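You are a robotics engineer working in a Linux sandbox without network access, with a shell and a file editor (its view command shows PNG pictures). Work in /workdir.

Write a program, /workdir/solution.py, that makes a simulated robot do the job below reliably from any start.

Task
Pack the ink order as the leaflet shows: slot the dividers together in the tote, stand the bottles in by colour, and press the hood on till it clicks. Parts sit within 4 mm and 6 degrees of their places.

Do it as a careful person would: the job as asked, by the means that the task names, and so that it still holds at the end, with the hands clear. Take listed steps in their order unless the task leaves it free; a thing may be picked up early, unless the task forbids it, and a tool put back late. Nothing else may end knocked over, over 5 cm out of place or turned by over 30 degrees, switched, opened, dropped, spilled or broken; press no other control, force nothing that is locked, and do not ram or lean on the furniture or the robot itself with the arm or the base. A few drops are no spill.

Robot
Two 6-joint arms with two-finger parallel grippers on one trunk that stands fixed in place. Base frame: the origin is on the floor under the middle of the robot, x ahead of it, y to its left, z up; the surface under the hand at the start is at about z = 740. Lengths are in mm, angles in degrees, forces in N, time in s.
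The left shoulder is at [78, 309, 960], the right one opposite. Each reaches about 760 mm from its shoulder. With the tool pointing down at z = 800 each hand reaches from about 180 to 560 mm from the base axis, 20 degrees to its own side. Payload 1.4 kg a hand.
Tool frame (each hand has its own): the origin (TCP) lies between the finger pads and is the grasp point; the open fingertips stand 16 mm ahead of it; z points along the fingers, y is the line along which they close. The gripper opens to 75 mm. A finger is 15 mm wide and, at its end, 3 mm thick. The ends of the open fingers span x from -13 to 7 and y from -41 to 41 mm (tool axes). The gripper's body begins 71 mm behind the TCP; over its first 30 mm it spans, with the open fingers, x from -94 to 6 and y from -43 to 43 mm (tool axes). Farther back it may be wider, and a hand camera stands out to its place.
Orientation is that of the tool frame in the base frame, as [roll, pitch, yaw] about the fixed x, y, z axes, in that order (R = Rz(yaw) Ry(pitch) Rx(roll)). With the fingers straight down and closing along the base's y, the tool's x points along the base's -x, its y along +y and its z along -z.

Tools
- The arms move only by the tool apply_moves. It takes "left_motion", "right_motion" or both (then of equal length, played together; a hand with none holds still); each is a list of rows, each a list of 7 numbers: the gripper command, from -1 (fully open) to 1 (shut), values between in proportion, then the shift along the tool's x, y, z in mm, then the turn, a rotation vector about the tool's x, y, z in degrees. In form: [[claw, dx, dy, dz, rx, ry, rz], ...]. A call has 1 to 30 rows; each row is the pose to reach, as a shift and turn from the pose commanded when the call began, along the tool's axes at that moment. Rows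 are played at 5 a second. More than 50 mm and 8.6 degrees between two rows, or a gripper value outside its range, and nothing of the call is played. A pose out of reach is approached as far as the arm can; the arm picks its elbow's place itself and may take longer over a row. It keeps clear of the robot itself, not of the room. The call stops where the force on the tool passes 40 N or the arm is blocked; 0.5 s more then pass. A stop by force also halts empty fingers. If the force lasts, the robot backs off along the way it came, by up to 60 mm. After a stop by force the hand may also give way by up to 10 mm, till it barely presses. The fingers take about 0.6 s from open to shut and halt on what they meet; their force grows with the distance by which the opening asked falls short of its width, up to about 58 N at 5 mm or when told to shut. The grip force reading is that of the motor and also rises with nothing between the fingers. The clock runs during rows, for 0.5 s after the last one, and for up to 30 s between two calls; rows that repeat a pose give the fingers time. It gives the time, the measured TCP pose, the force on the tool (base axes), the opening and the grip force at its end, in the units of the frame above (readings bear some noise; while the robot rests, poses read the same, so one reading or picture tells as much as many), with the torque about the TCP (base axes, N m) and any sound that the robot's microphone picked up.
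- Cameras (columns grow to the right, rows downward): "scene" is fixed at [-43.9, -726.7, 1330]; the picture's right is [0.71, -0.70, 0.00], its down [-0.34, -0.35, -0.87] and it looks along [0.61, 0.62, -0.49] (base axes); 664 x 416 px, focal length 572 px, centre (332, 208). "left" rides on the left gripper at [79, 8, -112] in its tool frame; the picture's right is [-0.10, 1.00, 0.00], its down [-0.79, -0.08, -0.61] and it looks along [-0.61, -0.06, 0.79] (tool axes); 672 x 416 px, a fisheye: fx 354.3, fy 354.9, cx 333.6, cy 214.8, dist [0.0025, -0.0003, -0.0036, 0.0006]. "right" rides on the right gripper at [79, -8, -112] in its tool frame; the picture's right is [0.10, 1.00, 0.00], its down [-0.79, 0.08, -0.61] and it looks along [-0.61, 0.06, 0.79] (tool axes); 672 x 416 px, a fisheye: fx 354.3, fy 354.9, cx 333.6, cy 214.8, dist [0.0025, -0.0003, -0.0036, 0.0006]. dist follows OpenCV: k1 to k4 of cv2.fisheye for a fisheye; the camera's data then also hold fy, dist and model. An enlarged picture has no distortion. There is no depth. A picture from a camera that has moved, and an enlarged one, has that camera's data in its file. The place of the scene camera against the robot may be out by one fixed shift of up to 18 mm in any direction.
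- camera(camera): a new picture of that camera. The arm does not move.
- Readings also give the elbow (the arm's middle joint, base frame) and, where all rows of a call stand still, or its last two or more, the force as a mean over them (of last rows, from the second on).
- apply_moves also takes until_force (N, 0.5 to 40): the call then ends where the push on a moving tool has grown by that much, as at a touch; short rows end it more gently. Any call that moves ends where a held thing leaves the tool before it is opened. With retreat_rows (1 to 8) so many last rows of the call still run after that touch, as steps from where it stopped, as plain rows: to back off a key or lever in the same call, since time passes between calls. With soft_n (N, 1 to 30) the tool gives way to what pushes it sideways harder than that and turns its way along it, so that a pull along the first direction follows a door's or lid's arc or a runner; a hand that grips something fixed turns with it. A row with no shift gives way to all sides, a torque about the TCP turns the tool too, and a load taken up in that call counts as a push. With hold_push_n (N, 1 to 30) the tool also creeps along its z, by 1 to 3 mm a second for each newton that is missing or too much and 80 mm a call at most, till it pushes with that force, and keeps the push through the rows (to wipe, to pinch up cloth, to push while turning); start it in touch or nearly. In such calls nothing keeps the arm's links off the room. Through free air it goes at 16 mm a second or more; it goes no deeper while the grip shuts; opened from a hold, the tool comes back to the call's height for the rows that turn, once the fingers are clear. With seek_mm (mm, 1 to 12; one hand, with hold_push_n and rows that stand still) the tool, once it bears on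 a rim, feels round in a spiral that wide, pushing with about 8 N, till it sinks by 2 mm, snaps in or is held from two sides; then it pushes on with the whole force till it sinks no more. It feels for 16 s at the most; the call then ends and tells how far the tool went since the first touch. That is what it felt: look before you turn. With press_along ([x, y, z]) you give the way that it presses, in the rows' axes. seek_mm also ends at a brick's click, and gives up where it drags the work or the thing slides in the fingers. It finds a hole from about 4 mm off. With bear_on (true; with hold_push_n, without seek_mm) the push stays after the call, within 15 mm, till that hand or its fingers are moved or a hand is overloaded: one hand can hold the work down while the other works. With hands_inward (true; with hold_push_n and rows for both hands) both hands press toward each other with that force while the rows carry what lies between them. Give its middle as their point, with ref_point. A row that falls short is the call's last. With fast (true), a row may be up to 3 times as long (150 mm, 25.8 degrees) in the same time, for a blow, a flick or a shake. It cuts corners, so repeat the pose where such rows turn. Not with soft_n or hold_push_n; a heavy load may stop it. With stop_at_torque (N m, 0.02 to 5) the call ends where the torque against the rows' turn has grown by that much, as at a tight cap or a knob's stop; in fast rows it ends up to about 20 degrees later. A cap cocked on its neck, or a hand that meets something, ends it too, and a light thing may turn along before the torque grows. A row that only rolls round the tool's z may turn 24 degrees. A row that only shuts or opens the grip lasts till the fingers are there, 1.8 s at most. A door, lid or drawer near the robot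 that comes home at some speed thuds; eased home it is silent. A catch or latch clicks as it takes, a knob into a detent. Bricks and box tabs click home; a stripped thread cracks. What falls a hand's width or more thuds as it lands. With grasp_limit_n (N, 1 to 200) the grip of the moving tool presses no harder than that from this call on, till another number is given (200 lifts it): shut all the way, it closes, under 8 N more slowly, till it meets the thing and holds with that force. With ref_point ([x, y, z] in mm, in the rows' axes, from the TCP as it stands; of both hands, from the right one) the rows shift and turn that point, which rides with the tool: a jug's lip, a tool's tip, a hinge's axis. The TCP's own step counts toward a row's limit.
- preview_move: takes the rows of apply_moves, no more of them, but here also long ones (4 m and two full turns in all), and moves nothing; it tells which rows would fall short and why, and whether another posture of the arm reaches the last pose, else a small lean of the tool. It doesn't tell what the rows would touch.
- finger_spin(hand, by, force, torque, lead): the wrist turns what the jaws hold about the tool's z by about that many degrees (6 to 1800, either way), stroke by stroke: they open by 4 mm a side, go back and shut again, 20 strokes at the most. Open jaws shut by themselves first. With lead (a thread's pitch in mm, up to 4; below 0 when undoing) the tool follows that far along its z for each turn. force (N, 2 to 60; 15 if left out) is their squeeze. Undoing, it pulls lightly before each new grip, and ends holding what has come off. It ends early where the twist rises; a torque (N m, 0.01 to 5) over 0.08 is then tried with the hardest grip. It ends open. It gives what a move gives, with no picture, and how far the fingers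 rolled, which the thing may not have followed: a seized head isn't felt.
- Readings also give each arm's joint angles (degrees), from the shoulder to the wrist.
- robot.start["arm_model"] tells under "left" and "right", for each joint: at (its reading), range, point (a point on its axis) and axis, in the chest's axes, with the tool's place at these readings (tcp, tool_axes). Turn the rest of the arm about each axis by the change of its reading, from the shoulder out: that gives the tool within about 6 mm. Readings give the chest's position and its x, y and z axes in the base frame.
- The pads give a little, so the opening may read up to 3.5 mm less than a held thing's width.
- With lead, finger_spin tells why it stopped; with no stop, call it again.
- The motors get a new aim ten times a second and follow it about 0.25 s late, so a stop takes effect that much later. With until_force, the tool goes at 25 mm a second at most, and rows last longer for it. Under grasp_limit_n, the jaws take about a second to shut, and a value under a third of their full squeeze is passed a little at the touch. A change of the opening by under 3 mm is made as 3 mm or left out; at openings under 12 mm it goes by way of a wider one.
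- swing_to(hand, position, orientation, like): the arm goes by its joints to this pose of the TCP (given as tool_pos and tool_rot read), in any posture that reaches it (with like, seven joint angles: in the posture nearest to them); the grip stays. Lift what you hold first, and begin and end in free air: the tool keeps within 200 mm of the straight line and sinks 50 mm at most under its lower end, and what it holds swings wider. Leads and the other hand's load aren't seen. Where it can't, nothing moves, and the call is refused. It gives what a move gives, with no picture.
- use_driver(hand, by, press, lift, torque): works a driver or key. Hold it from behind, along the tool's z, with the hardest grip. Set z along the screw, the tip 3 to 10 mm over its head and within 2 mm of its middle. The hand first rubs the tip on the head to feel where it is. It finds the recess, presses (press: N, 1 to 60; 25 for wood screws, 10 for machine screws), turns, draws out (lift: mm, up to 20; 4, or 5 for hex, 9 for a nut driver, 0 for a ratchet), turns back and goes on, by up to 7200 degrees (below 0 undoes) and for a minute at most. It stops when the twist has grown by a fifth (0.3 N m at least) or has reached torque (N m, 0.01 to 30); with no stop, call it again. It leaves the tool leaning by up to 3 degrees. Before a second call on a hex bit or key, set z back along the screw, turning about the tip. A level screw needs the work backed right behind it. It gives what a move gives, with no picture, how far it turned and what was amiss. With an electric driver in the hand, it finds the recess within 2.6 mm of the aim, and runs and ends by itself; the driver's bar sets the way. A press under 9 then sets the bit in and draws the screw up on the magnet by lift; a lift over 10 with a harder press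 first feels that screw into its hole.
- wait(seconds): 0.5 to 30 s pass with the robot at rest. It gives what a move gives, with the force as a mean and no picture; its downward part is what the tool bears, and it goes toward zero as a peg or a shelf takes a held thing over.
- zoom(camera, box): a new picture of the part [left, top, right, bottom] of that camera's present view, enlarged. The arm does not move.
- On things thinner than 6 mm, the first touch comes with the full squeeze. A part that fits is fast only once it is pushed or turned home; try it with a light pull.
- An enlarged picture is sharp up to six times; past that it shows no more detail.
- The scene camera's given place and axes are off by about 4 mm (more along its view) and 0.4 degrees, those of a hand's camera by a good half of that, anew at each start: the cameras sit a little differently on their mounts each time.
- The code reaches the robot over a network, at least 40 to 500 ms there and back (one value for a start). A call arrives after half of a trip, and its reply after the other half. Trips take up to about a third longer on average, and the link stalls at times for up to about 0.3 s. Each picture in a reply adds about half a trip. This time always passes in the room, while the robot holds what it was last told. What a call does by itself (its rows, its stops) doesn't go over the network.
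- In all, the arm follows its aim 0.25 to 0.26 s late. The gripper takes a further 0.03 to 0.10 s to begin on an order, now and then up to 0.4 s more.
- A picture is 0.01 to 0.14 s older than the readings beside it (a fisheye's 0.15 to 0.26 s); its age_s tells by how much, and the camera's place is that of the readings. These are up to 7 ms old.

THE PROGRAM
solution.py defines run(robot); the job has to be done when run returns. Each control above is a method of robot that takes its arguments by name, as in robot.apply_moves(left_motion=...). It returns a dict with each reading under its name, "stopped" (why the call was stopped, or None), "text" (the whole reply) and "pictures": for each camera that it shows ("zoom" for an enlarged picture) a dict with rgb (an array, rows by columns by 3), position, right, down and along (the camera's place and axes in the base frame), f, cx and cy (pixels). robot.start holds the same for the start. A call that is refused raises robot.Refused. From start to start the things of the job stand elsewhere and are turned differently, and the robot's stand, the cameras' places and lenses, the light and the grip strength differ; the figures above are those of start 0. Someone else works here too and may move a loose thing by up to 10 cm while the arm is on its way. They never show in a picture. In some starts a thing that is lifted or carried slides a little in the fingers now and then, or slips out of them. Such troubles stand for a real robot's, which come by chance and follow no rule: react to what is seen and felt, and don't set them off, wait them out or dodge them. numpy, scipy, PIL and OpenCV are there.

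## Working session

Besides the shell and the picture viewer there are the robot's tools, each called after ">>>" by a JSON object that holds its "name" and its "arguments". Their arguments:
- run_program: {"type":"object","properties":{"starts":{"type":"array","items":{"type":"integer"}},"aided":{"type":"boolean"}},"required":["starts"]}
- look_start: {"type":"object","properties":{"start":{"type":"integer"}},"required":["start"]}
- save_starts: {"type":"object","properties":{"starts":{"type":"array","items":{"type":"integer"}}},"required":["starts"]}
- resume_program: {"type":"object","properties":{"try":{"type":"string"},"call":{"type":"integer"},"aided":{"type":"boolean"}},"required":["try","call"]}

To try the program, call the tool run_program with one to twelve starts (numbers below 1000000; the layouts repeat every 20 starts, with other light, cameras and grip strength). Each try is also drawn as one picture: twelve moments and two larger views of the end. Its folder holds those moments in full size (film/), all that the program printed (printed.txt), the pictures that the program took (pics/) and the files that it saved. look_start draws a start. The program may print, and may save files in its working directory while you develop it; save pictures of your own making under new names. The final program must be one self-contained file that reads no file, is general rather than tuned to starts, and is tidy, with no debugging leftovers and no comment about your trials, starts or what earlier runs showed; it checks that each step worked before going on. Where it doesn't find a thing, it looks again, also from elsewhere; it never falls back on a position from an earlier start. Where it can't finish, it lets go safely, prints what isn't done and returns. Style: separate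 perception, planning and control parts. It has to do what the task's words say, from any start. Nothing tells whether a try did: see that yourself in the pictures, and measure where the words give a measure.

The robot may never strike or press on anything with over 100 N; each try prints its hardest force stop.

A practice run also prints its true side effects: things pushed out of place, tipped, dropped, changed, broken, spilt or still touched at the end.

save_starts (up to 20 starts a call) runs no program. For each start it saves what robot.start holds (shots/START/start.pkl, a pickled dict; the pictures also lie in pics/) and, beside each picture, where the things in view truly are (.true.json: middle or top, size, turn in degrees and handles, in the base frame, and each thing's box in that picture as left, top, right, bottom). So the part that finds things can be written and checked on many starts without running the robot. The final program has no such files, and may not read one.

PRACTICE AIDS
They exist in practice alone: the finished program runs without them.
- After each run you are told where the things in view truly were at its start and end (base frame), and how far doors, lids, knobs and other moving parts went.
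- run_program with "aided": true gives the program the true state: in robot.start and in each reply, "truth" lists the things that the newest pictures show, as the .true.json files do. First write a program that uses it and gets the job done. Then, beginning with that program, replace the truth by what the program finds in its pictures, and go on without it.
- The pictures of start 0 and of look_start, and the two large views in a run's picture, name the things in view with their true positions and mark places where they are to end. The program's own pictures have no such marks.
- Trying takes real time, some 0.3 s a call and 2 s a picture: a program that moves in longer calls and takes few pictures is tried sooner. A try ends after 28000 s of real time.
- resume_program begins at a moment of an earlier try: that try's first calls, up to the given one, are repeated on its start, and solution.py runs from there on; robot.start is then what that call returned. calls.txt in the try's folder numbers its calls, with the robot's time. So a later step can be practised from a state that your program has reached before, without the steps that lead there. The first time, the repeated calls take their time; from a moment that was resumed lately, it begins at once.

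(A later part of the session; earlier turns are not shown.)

```bash
cd /workdir && cat src/70_job.py
```

```text
# =============================================================================
# Control: the job, step by step.
# =============================================================================

# Places for the left hand, as position, heading and lean; the right one takes their mirror images.
# These are relative to the tote's foot:
TOTE_VIEWS = [([-65, 115, 240], -20, 20), ([-120, 60, 250], -15, 25), ([-70, 190, 250], -45, 30)]
RACK_VIEWS = [([-55, 260, 240], 0, 20), ([-110, 330, 250], -10, 20), ([-100, 200, 250], 20, 25)]
WATCH = {LONG: ([-160, 130, 200], -35, 45), SHORT: ([-70, 225, 235], -60, 50)}
HOOD_WATCH = [([-160, 130, 250], -35, 45), ([-70, 225, 250], -60, 50)]
# and these are in the base frame:
PARKED = ([370, 340, 990], 0, 10)
ASIDE = ([330, 480, 1000], 20, 10)
HOOD_VIEWS = [([480, 450, 980], 15, 20), ([380, 430, 1000], 10, 12), ([440, 300, 1000], 0, 18),
              ([400, 520, 1000], 30, 15)]
BOTTLE_VIEWS = [([410, 340, 1000], 0, 14), ([520, 340, 985], 0, 22), ([440, 450, 1000], -25, 20),
                ([440, 200, 1000], 15, 20), ([310, 320, 1000], 0, 5), ([400, 450, 1000], 30, 15),
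                ([340, 120, 1000], -25, 10)]
HOVER = 6.0             # the height over a gate from which a thing is aimed
CLEAR = TABLE + 125     # the height over which nothing stands
ATTEMPTS = 20


class Job:
    def __init__(self, robot):
        calibration = Calibration({side: Linkage(robot.start, side) for side in ("left", "right")})
        self.hands = self.left, self.right = [Hand(robot, side, calibration) for side in ("left", "right")]
        self.left.partner, self.right.partner = self.right, self.left
        self.scene = Scene(calibration, {"left": self.left, "right": self.right})
        self.tote = self.scene.tote
        self.setbacks = 0           # how often the present step has failed
        self.plan = None            # the transfer that it last took in hand

    # ---- moving about ----

    def travel(self, hand, tool, pivot=(0, 0, 0)):
        hand.reset_aim()
        joints, _ = within_reach(hand, tool, apply(tool, pivot))
        if joints is None:
            raise Failure(f"the {hand.side} hand cannot reach there")
        if np.abs(joints - hand.joints).max() > 2 and hand.follow(free_path(self.scene, hand, joints)):
            raise Failure(f"the {hand.side} hand met something on its way")

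    def stand(self, hand, place, origin=(0, 0, 0)):
        (x, y, z), heading, lean = place
        side = 1 if hand is self.left else -1
        self.travel(hand, pose(np.add(origin, [x, side * y, z]), tool_rotation(side * heading, lean)))

    def stand_by_tote(self, hand, place):
        self.stand(hand, place, self.tote.frame[:3, 3])

    def rise(self, hand, height, pivot=(0, 0, 0)):
        if hand.follow(straight_path(hand, shifted(hand.frame, height * UP), pivot=pivot)):
            raise Failure(f"the {hand.side} hand was held back")

    def get_clear(self, hand):
        """Lift a hand, with what it holds, over everything."""
        points = apply(hand.frame, np.vstack(hand_probes(hand.opening)))
        if hand.load:
            points = np.vstack([points, apply(hand.load.frame, hand.load.hull.corners)])
        if points[:, 2].min() < CLEAR:
            self.rise(hand, CLEAR + 10 - points[:, 2].min())

    def steer(self, hand, locate, goal, tolerances, rounds):
        """Creep until the tool is at goal(), which locate() brings up to date.  Tells whether it is."""
        for attempt in range(rounds + 1):
            locate()

            def miss(joints):
                return offset(goal(), hand.tool_at(joints)) / tolerances

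            if np.abs(miss(hand.joints)).max() <= 1:
                return True
            if attempt == rounds or not hand.creep(miss):
                return False

    # ---- gripping ----

    def poise(self, plan, distance):
        plan.thing.move_to(plan.source, plan.thing.holder)
        plan.hand.claw = 1 - 2 * plan.opening / FULL_OPENING
        self.travel(plan.hand, plan.poised(distance))

    def grasp(self, plan):
        hand, thing = plan.hand, plan.thing
        hand.set_opening(0)
        if not max(thing.width - 3.5, 1) < hand.opening < thing.width + 1.5:
            hand.set_opening(plan.opening)
            self.scene.misses.append(plan.poised(0))
            if thing.colour in BOTTLES:
                self.scene.forget(thing)
            raise Failure(f"the fingers did not close on the {thing.name}")
        thing.move_to(thing.frame, hand)
        hand.load, hand.gripped, self.plan = thing, thing.place, plan
        hand.trail.unsettle(0.25)

    def release(self, hand, opening, holder):
        hand.load.move_to(hand.load.frame, holder)
        hand.load = None
        hand.set_opening(opening)
        hand.trail.unsettle(0.25)

    def set_down(self, hand, goal):
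        """Set the load down on the table."""
        load = hand.load
        tool = goal @ inverse(load.place)
        self.travel(hand, shifted(tool, 30 * UP), load.place[:3, 3])
        self.see_held(hand)
        tool = goal @ inverse(load.place)
        hand.follow(straight_path(hand, shifted(tool, 20 * UP), shifted(tool, -5 * UP), step=3.0), touching=True)
        self.release(hand, load.width + 14, None)
        load.move_to(shifted(load.frame, (goal[2, 3] - load.frame[2, 3]) * UP))
        self.get_clear(hand)

    def let_go(self):
        """Set down what the hands hold."""
        for hand in self.hands:
            if hand.load:
                self.stand(hand.partner, PARKED)
                self.set_down(hand, plan_set_down(self.scene, hand))

    # ---- putting things in their places ----

    def height_over(self, thing, gate):
        return apply(thing.frame, gate.key)[2] - apply(self.tote.frame @ gate.goal, gate.key)[2]

    def enter(self, hand, locate, gate):
        """Lower the load through a gate.  Tells whether it went in.

        Only the shoulder moves on the way in, so the place where the load will cross the
        gate's level is known beforehand; the other joints set that place while it hovers.
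        """
        load, patience, pushes = hand.load, 0, 0
        for _ in range(24):
            rider, target = load.place @ pose(gate.key), self.tote.frame @ gate.goal @ pose(gate.key)
            level, height = target[2, 3], self.height_over(load, gate)

            def miss(joints):
                errors = offset(target, hand.tool_at(hand.lowered(joints, rider, level)) @ rider)
                errors[2] = (hand.tool_at(joints) @ rider)[2, 3] - level - HOVER
                return errors / gate.tolerances

            def lower(to):
                hand.step(hand.lowered(hand.joints, rider, level + to) - hand.joints, touching=height < 2 or to < 0)

            aligned = np.abs(np.delete(miss(hand.joints), 2)).max() <= 1 + 0.1 * patience
            if height < gate.passed + gate.slack * (pushes >= 2):
                return True
            if height < 2 and (pushes >= 2 or not pushes and not aligned):
                lower(HOVER + 2)
                patience, pushes = 0, 0
            elif (height < 2 or aligned and height < 3 * HOVER or patience >= 6
                  or not hand.creep(miss, touching=gate.passed > 0)):
                lower(gate.aim)
                pushes += 1
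            else:
                patience, pushes = patience + 1, 0
            locate()
        return False

    def feel_through(self, hand, locate, gate):
        """Lead the load along a gate's way; the soft wrist lets it slide along what it meets."""
        tools = [self.tote.frame @ frame @ inverse(hand.load.place) for frame in gate.way]
        hand.follow(straight_path(hand, *tools, step=2.5), touching=True)
        locate()
        return self.height_over(hand.load, gate) < gate.passed

    def hover(self, hand, gate, height):
        """Carry the load to some height over a gate."""
        self.travel(hand, shifted(self.tote.frame @ gate.goal, height * UP) @ inverse(hand.load.place),
                    apply(hand.load.place, gate.key))

    def insert(self, hand, locate, *routes):
        """Pass the load through the gates of a route; where one is missed, begin anew by the next route."""
        routes = (5 * routes)[:5]
        for gates, following in zip(routes, routes[1:]):
            locate()
            if all((self.feel_through if gate.way else self.enter)(hand, locate, gate) for gate in gates):
                return
            starts = [shifted(self.tote.frame @ route[0].goal, 2 * HOVER * UP) for route in (gates, following)]
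            hand.follow(straight_path(hand, *(np.array(starts) @ inverse(hand.load.place))), touching=True)
        raise Failure(f"the {hand.load.name} did not go in")

    def sink(self, hand, goal, level_at, end_at):
        """Take the load down in line with a pose, from one height over it to another."""
        frame = self.tote.frame @ goal
        level_at = min(level_at, hand.load.frame[2, 3] - frame[2, 3])
        tools = [shifted(frame, height * UP) @ inverse(hand.load.place) for height in (level_at, end_at)]
        hand.follow(straight_path(hand, *tools, step=4.0), touching=True)

    def seated(self, frame, seat):
        errors = offset(self.tote.frame @ seat, frame)
        return np.abs(errors[:2]).max() < 4 and errors[2] < 2 and np.abs(errors[3:5]).max() < 3.5

    def bear_down(self, posts, most):
        """Press with the fingertips of (hand, pose) pairs, by turns and up to a force each.  Tells of a click."""
        for hand, tool in posts:
            hand.follow(straight_path(hand, shifted(tool, -4 * UP), step=3.0), touching=True)
            hand.heard = ""
        clicked = False
        for force, (hand, tool) in itertools.product(np.arange(6, most + 1, 4), posts):
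            sunk = (apply(hand.frame, FINGERTIP) - apply(tool, FINGERTIP)) * UP
            stopped = hand.push(hand.joints_for(shifted(tool, sunk))[0], force)
            clicked = "snap" in hand.heard or "click" in hand.heard
            if clicked or stopped:
                break
        for hand, _ in posts:
            hand.push(hand.joints, 0)
        for hand, _ in posts:
            self.rise(hand, 45)
        return clicked

    # ---- finding things ----

    def look_for(self, name, hand, find, places, origin=(0, 0, 0)):
        for place in places:
            self.stand(hand, place, origin)
            if find(hand, hand.look()):
                return
        raise Failure(f"the {name} was not found")

    def survey(self):
        """Find the tote with each hand's camera, and then the other things."""
        def find_tote(hand, view):
            self.scene.fix_on_fingers(hand, view)
            return self.scene.fix_on_tote(hand, view, 0.48)

        self.look_for("tote", self.right, find_tote, TOTE_VIEWS, self.tote.frame[:3, 3])
        self.survey_bottles(self.right)
        self.stand_by_tote(self.right, WATCH[LONG])
        self.scene.fix_on_tote(self.right, self.right.look())
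        self.look_for("tote", self.left, find_tote, TOTE_VIEWS, self.tote.frame[:3, 3])
        self.look_for("rack", self.left, self.scene.find_rack, RACK_VIEWS, self.tote.frame[:3, 3])
        self.look_for("hood", self.left, self.scene.find_hood, HOOD_VIEWS)

    def survey_bottles(self, hand):
        """Look over a hand's side of the table until as many bottles of each colour are known as there are cells."""
        for place in BOTTLE_VIEWS:
            self.stand(hand, place)
            view = hand.look()
            self.scene.fix_on_tote(hand, view)
            self.scene.find_bottles(hand, view, toppled=self.setbacks > 0)
            if self.scene.all_found():
                return

    def inspect_cells(self):
        """Look into the tote, from several sides if a bottle is missing."""
        self.stand(self.left, PARKED)
        for place in TOTE_VIEWS:
            self.stand_by_tote(self.right, place)
            view = self.right.look()
            if self.scene.fix_on_tote(self.right, view):
                self.scene.find_packed(self.right, view)
                if not self.scene.missing_colours():
                    return

    def watch(self, watcher, thing, guesses=None):
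        """Measure a thing against the tote, both in one picture."""
        points = np.vstack([apply(t.frame, t.body.corners) for t in (self.tote, thing)])
        for own in ([3, 3, 3, 1.5, 1.5, 1.5], [8, 8, 8, 5, 5, 3]):
            view = watcher.look(points)
            if self.scene.fix_on_tote(watcher, view, loose=thing) and self.scene.measure(
                    watcher, view, thing, own, 0.25, guesses, 0 if guesses else 4):
                return thing.frame
        raise Failure(f"the {thing.name} could not be seen at the tote")

    def see_held(self, hand):
        """Measure the tote, and a held bottle, in the hand's own picture."""
        view = hand.look()
        self.scene.fix_on_tote(hand, view)
        if hand.load.colour in BOTTLES:
            self.scene.measure_held(hand, view)

    # ---- dividers ----

    def take_divider(self, plan):
        hand, scene = plan.hand, self.scene

        def locate():
            if not scene.measure(hand, hand.look(), plan.thing.holder or plan.thing, [2, 2, 1, 0.3, 0.3, 1], 0.3):
                raise Failure(f"the {plan.thing.name} is not where it was")

        self.poise(plan, 55)
        self.steer(hand, locate, partial(plan.poised, 34), [4, 2, 4, 2, 2, 2], 3)
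        self.steer(hand, locate, partial(plan.poised, 0), [2.5, 1.5, 2.5, 1.2, 1.5, 1.2], 3)
        self.grasp(plan)
        self.rise(hand, 35)

    def set_divider(self, plan, seat, length):
        hand, watcher, divider = plan.hand, plan.hand.partner, plan.thing
        _, _, height, roll, _, _ = offset(self.tote.frame @ seat, plan.goal)
        gates, locate = divider_gates(seat, length, roll), partial(self.watch, watcher, divider)
        self.hover(hand, gates[0], 3 * HOVER)
        self.see_held(hand)
        self.stand_by_tote(watcher, WATCH[length])
        self.insert(hand, locate, gates)
        goal = shifted(seat, height * UP)
        for overshoot in (3, 7, 12) if height < 40 else ():
            self.sink(hand, goal, TOTE_RIM - TOTE_FLOOR - 20 - height, -overshoot)
            if self.seated(locate(), goal):
                break
        if abs(roll) > 5:
            self.right_up(hand, seat)
        else:
            self.release(hand, DIVIDER_OPENING, self.tote)
        self.rise(hand, max(45 - height, 30))

    def right_up(self, hand, seat):
        """Let a leaning divider go, and push it upright with the finger that it leans on."""
        across = (self.tote.frame @ seat)[:3, 1]
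        gap = across @ ((self.tote.frame @ seat)[:3, 3] - hand.frame[:3, 3])
        self.release(hand, 12, self.tote)
        beyond = shifted(hand.frame, (gap + 4.5 * np.sign(gap)) * across)
        hand.follow(straight_path(hand, beyond, step=2.0), touching=True)

    def settle(self, divider, watcher, seat, length):
        """See that a divider stands on the tote's floor; push it down if it does not."""
        for _ in range(4):
            self.stand_by_tote(watcher, WATCH[length])
            guesses = [shifted(self.tote.frame @ seat, height * UP) for height in range(0, 50, 9)]
            if self.seated(self.watch(watcher, divider, guesses + [divider.frame]), seat):
                divider.place = seat
                return
            raised = np.sign(divider.frame[2, 0]) * (abs(divider.frame[2, 0]) > 0.03)
            along = 68 * raised or (20 if length == LONG else 0)
            hand, tool = plan_press(self.scene, self.hands, apply(divider.frame, [along, 0, DIVIDER_HEIGHT]))
            self.stand(hand.partner, PARKED)
            hand.claw = 1.0
            self.travel(hand, shifted(tool, 25 * UP))
            self.steer(hand, lambda: self.scene.fix_on_tote(hand, hand.look()), lambda: shifted(tool, 6 * UP),
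                       [1.5, 1.5, 3, 3, 3, 3], 4)
            self.bear_down([(hand, tool)], 10)
            self.stand(watcher.partner, PARKED)
        raise Failure(f"the {divider.name} does not stand on the tote's floor")

    def trace_divider(self, divider, seat, length):
        """A divider that has slipped is in its guides in the tote, or back in the rack."""
        self.stand(self.left, PARKED)
        self.stand_by_tote(self.right, WATCH[length])
        view = self.right.look()
        self.scene.fix_on_tote(self.right, view)
        guesses = [shifted(self.tote.frame @ seat, height * UP) for height in range(0, 50, 9)]
        if self.scene.measure(self.right, view, divider, [3, 3, 4, 3, 3, 2], 0.45, guesses, 0):
            divider.move_to(divider.frame, self.tote)
            self.scene.add(divider)
        else:
            divider.move_to(self.plan.source, self.scene.rack)

    def fetch_divider(self, seat, length):
        scene = self.scene
        if self.setbacks:
            self.stand(self.right, PARKED)
            self.look_for("rack", self.left, scene.find_rack, RACK_VIEWS, self.tote.frame[:3, 3])
        waiting = [d for d in scene.dividers if d.holder is scene.rack and d.body is DIVIDERS[length]]
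        plan = plan_divider(scene, waiting, seat, length)
        if plan.hand is None:
            raise Failure("no way was found to put a divider in")
        if plan.hand is self.right:
            self.stand(self.left, ASIDE)
        else:
            self.stand_by_tote(self.right, WATCH[length])
        self.take_divider(plan)

    def pack_divider(self, seat, length):
        if self.plan and self.plan.thing.holder is None:
            self.trace_divider(self.plan.thing, seat, length)
        if not self.plan or self.plan.thing.holder is self.scene.rack:
            self.fetch_divider(seat, length)
        plan = self.plan
        if (self.tote.frame @ seat)[:3, 0] @ plan.goal[:3, 0] < 0:
            seat = seat @ upright([0, 0, 0], 180)
        if plan.hand.load:
            self.set_divider(plan, seat, length)
        self.settle(plan.thing, plan.hand.partner, seat, length)

    # ---- bottles ----

    def take_bottle(self, plan):
        hand, bottle, scene = plan.hand, plan.thing, self.scene
        bottle.width = 2 * (BOTTLE_RADIUS if plan.opening == WIDE_OPENING else CAP_RADIUS)

        def locate(strict=True):
            view = hand.look()
            if bottle.holder is self.tote:
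                scene.fix_on_tote(hand, view)
            elif scene.measure(hand, view, bottle, [1, 4, 4, 3, 0.3, 0.1] if is_lying(bottle.frame)
                               else [3, 3, 1, 0.3, 0.3, 0.1], 0.35):
                plan.keep_turn(plan.grip[:3, 3])
            elif strict:
                scene.forget(bottle)
                raise Failure(f"the {bottle.name} is not where it was")

        self.stand(hand.partner, PARKED)
        if is_lying(bottle.frame):      # take aim from over the standing ones, and go straight down between them
            self.poise(plan, 120)
            self.steer(hand, partial(locate, strict=False), partial(plan.poised, 115), [9, 9, 12, 4, 4, 4], 2)
            hand.follow(straight_path(hand, plan.poised(100), plan.poised(45)))
        else:
            self.poise(plan, 45)
        self.steer(hand, locate, partial(plan.poised, 40), [9, 9, 12, 4, 4, 4], 2)
        hand.follow(straight_path(hand, plan.poised(28), plan.poised(0)))
        self.steer(hand, partial(locate, strict=False), partial(plan.poised, 0), [3, 2.5, 2.5, 2, 2.5, 4], 3)
        self.grasp(plan)

    def move_bottle(self, plan):
        hand, goal = plan.hand, inverse(self.tote.frame) @ plan.goal
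        self.take_bottle(plan)
        self.rise(hand, BOTTLE_HEIGHT + 15, hand.load.place[:3, 3])
        if np.all(np.abs(goal[:2, 3]) < TOTE_INSIDE):
            gate = mouth_gate(upright(nearest_cell(goal), yaw_of(goal)))
            self.hover(hand, gate, 42)
            self.insert(hand, partial(self.see_held, hand), [gate])
            self.set_bottle(hand)
        else:
            self.set_down(hand, plan.goal)

    def set_bottle(self, hand):
        """Stand a held bottle in the middle of the cell that it is in, and measure where it has come to stand."""
        bottle = hand.load
        place = inverse(self.tote.frame) @ bottle.frame
        seat = upright(nearest_cell(place), yaw_of(place))
        self.sink(hand, seat, 55, HOVER + 2)
        self.insert(hand, partial(self.see_held, hand), [floor_gate(seat)])
        self.release(hand, BOTTLE_OPENING - 4, self.tote)
        bottle.place = seat
        self.rise(hand, 45)
        view = hand.look()
        if self.scene.fix_on_tote(hand, view, loose=bottle):
            self.scene.measure_packed(hand, view, bottle)

    def centre_bottles(self):
        """Set anew the bottles that stand off the middle of their cells."""
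        for bottle in self.scene.bottles():
            while self.scene.is_off_centre(bottle):
                bottle.corrections += 1
                plan = plan_centring(self.scene, bottle)
                if plan.hand:
                    self.take_bottle(plan)
                    self.rise(plan.hand, 2 * HOVER)
                    self.set_bottle(plan.hand)

    def next_bottle_move(self, colour):
        """A bottle that is wrong in the tote comes first, then one that stands, then one that lies."""
        scene = self.scene
        waiting = sorted((bottle for bottle in scene.bottles([colour]) if not scene.is_packed(bottle)),
                         key=lambda bottle: -bottle.sightings)
        standing = [bottle for bottle in waiting if not is_lying(bottle.frame)]
        standing = [bottle for bottle in standing if bottle.holder is self.tote][:1] or standing
        cells = [cell for cell in CELLS[colour] if scene.bottle_in(cell) in (None, *standing)]
        plans = itertools.chain([plan_bottle(scene, standing, cells)],
                                (plan_raising(scene, bottle) for bottle in waiting if is_lying(bottle.frame)),
                                (plan_clearing(scene, bottle) for bottle in waiting))
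        plan = next((plan for plan in plans if plan.hand), None)
        if plan is None:
            raise Failure(f"no way was found to put a {COLOUR_NAMES[colour]} bottle in" if waiting
                          else f"a {COLOUR_NAMES[colour]} bottle was not found")
        return plan

    def pack_bottles(self, colour):
        def complete():
            return sum(map(self.scene.is_packed, self.scene.bottles([colour]))) == len(CELLS[colour])

        self.let_go()
        self.stand(self.left, PARKED)
        self.survey_bottles(self.right)
        if self.setbacks:
            self.inspect_cells()
        if self.setbacks and colour in self.scene.missing_colours():
            self.stand(self.right, PARKED)
            self.survey_bottles(self.left)
        for _ in range(14):
            if complete():
                self.inspect_cells()
                self.centre_bottles()
                if complete():
                    return
            self.move_bottle(self.next_bottle_move(colour))
            self.centre_bottles()
        raise Failure(f"the {COLOUR_NAMES[colour]} bottles are not all in their cells")

    # ---- hood ----

    def take_hood(self, plan):
        hand, hood = plan.hand, plan.thing

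        def locate():
            if not self.scene.measure(hand, hand.look(), hood, [3, 3, 1, 0.3, 0.3, 1], 0.25, body=HANDLE):
                raise Failure("the hood is not where it was")
            plan.keep_turn(np.subtract(HANDLE_CENTRE, [HANDLE_SIZE[0], 0, 0]))

        self.poise(plan, 60)
        self.steer(hand, locate, partial(plan.poised, 52), [8, 5, 8, 3, 3, 3], 2)
        hand.follow(straight_path(hand, plan.poised(30), plan.poised(2)))
        self.steer(hand, lambda: None, partial(plan.poised, 0), [2, 3, 3, 2, 2, 2], 3)
        self.grasp(plan)
        self.rise(hand, max(CLEAR - 15 - hood.frame[2, 3], 40))

    def fetch_hood(self):
        self.stand(self.right, PARKED)
        if self.scene.hood.holder is None:
            self.look_for("hood", self.left, self.scene.find_hood, HOOD_VIEWS)
        plan = plan_hood(self.scene)
        if plan.hand is None:
            raise Failure("no way was found to put the hood on")
        self.stand(plan.hand.partner, PARKED)
        self.take_hood(plan)

    def set_hood(self, plan):
        hand, watcher, hood = plan.hand, plan.hand.partner, plan.thing
        routes = plan_hood_routes(self.scene, hand, inverse(self.tote.frame) @ plan.goal)
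        self.hover(hand, routes[0][0], 65)
        for place in HOOD_WATCH:
            self.stand_by_tote(watcher, place)
            self.watch(watcher, hood)
        self.hover(hand, routes[0][0], 3 * HOVER)
        self.insert(hand, partial(self.watch, watcher, hood), *routes)
        self.release(hand, HOOD_OPENING, self.tote)
        self.rise(hand, 45)

    def hood_sits(self):
        """Whether the hood rests level on the tote's flange, by the mean of two views."""
        hood, errors = self.scene.hood, []
        self.stand(self.left, PARKED)
        for place in HOOD_WATCH[::-1]:
            self.stand_by_tote(self.right, place)
            errors.append(offset(self.tote.frame, self.watch(self.right, hood))[:3] - HOOD_SEAT[:3, 3])
        return np.abs(np.mean(errors, 0)).max() < 4 and angle_between(hood.frame[:3, 2], UP) < 3.5

    def press_hood(self):
        """Both hands press on the hood's top, with more in reserve after each setback."""
        self.stand(self.right, PARKED)
        posts = plan_hood_press(self.scene, 32 + 4 * self.setbacks)
        for hand, tool in posts:
            hand.claw = 1.0
            self.travel(hand, shifted(tool, 30 * UP))
        if not self.bear_down(posts, 22):
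            raise Failure("the hood did not click")

    def close_tote(self):
        hood = self.scene.hood
        if hood.holder is None or hood.holder is self.tote and not self.hood_sits():
            self.fetch_hood()
        if hood.holder in self.hands:
            self.set_hood(self.plan)
            if not self.hood_sits():
                raise Failure("the hood does not sit on the tote")
        self.press_hood()

    # ---- the whole ----

    def steps(self):
        return [("finding the things", self.survey),
                *[(f"divider {number}", partial(self.pack_divider, *seat))
                  for number, seat in enumerate(DIVIDER_SEATS, 1)],
                *[(f"the {name} bottles", partial(self.pack_bottles, colour)) for colour, name in COLOUR_NAMES.items()],
                ("the hood", self.close_tote)]

    def persist(self, name, step):
        """Do a step; where it fails, lift the hands clear and take it up again.  Tells whether it was done."""
        self.plan = None
        for self.setbacks in range(ATTEMPTS):
            try:
                for hand in self.hands if self.setbacks else ():
                    self.get_clear(hand)
                step()
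                return True
            except (Failure, np.linalg.LinAlgError) as failure:
                print(f"Setback with {name}: {failure}.")
                if isinstance(failure, Slipped):
                    self.scene.forget(failure.thing)
        return False

    def withdraw(self):
        for hand in self.hands:
            self.get_clear(hand)
        self.let_go()
        for hand in self.hands:
            self.stand(hand, PARKED)


def run(robot):
    job = Job(robot)
    steps = job.steps()
    while steps and job.persist(*steps[0]):
        steps.pop(0)
    job.persist("withdrawing", job.withdraw)
    print("Not done: " + ", ".join(name for name, _ in steps) + "." if steps else "The order is packed.")
```

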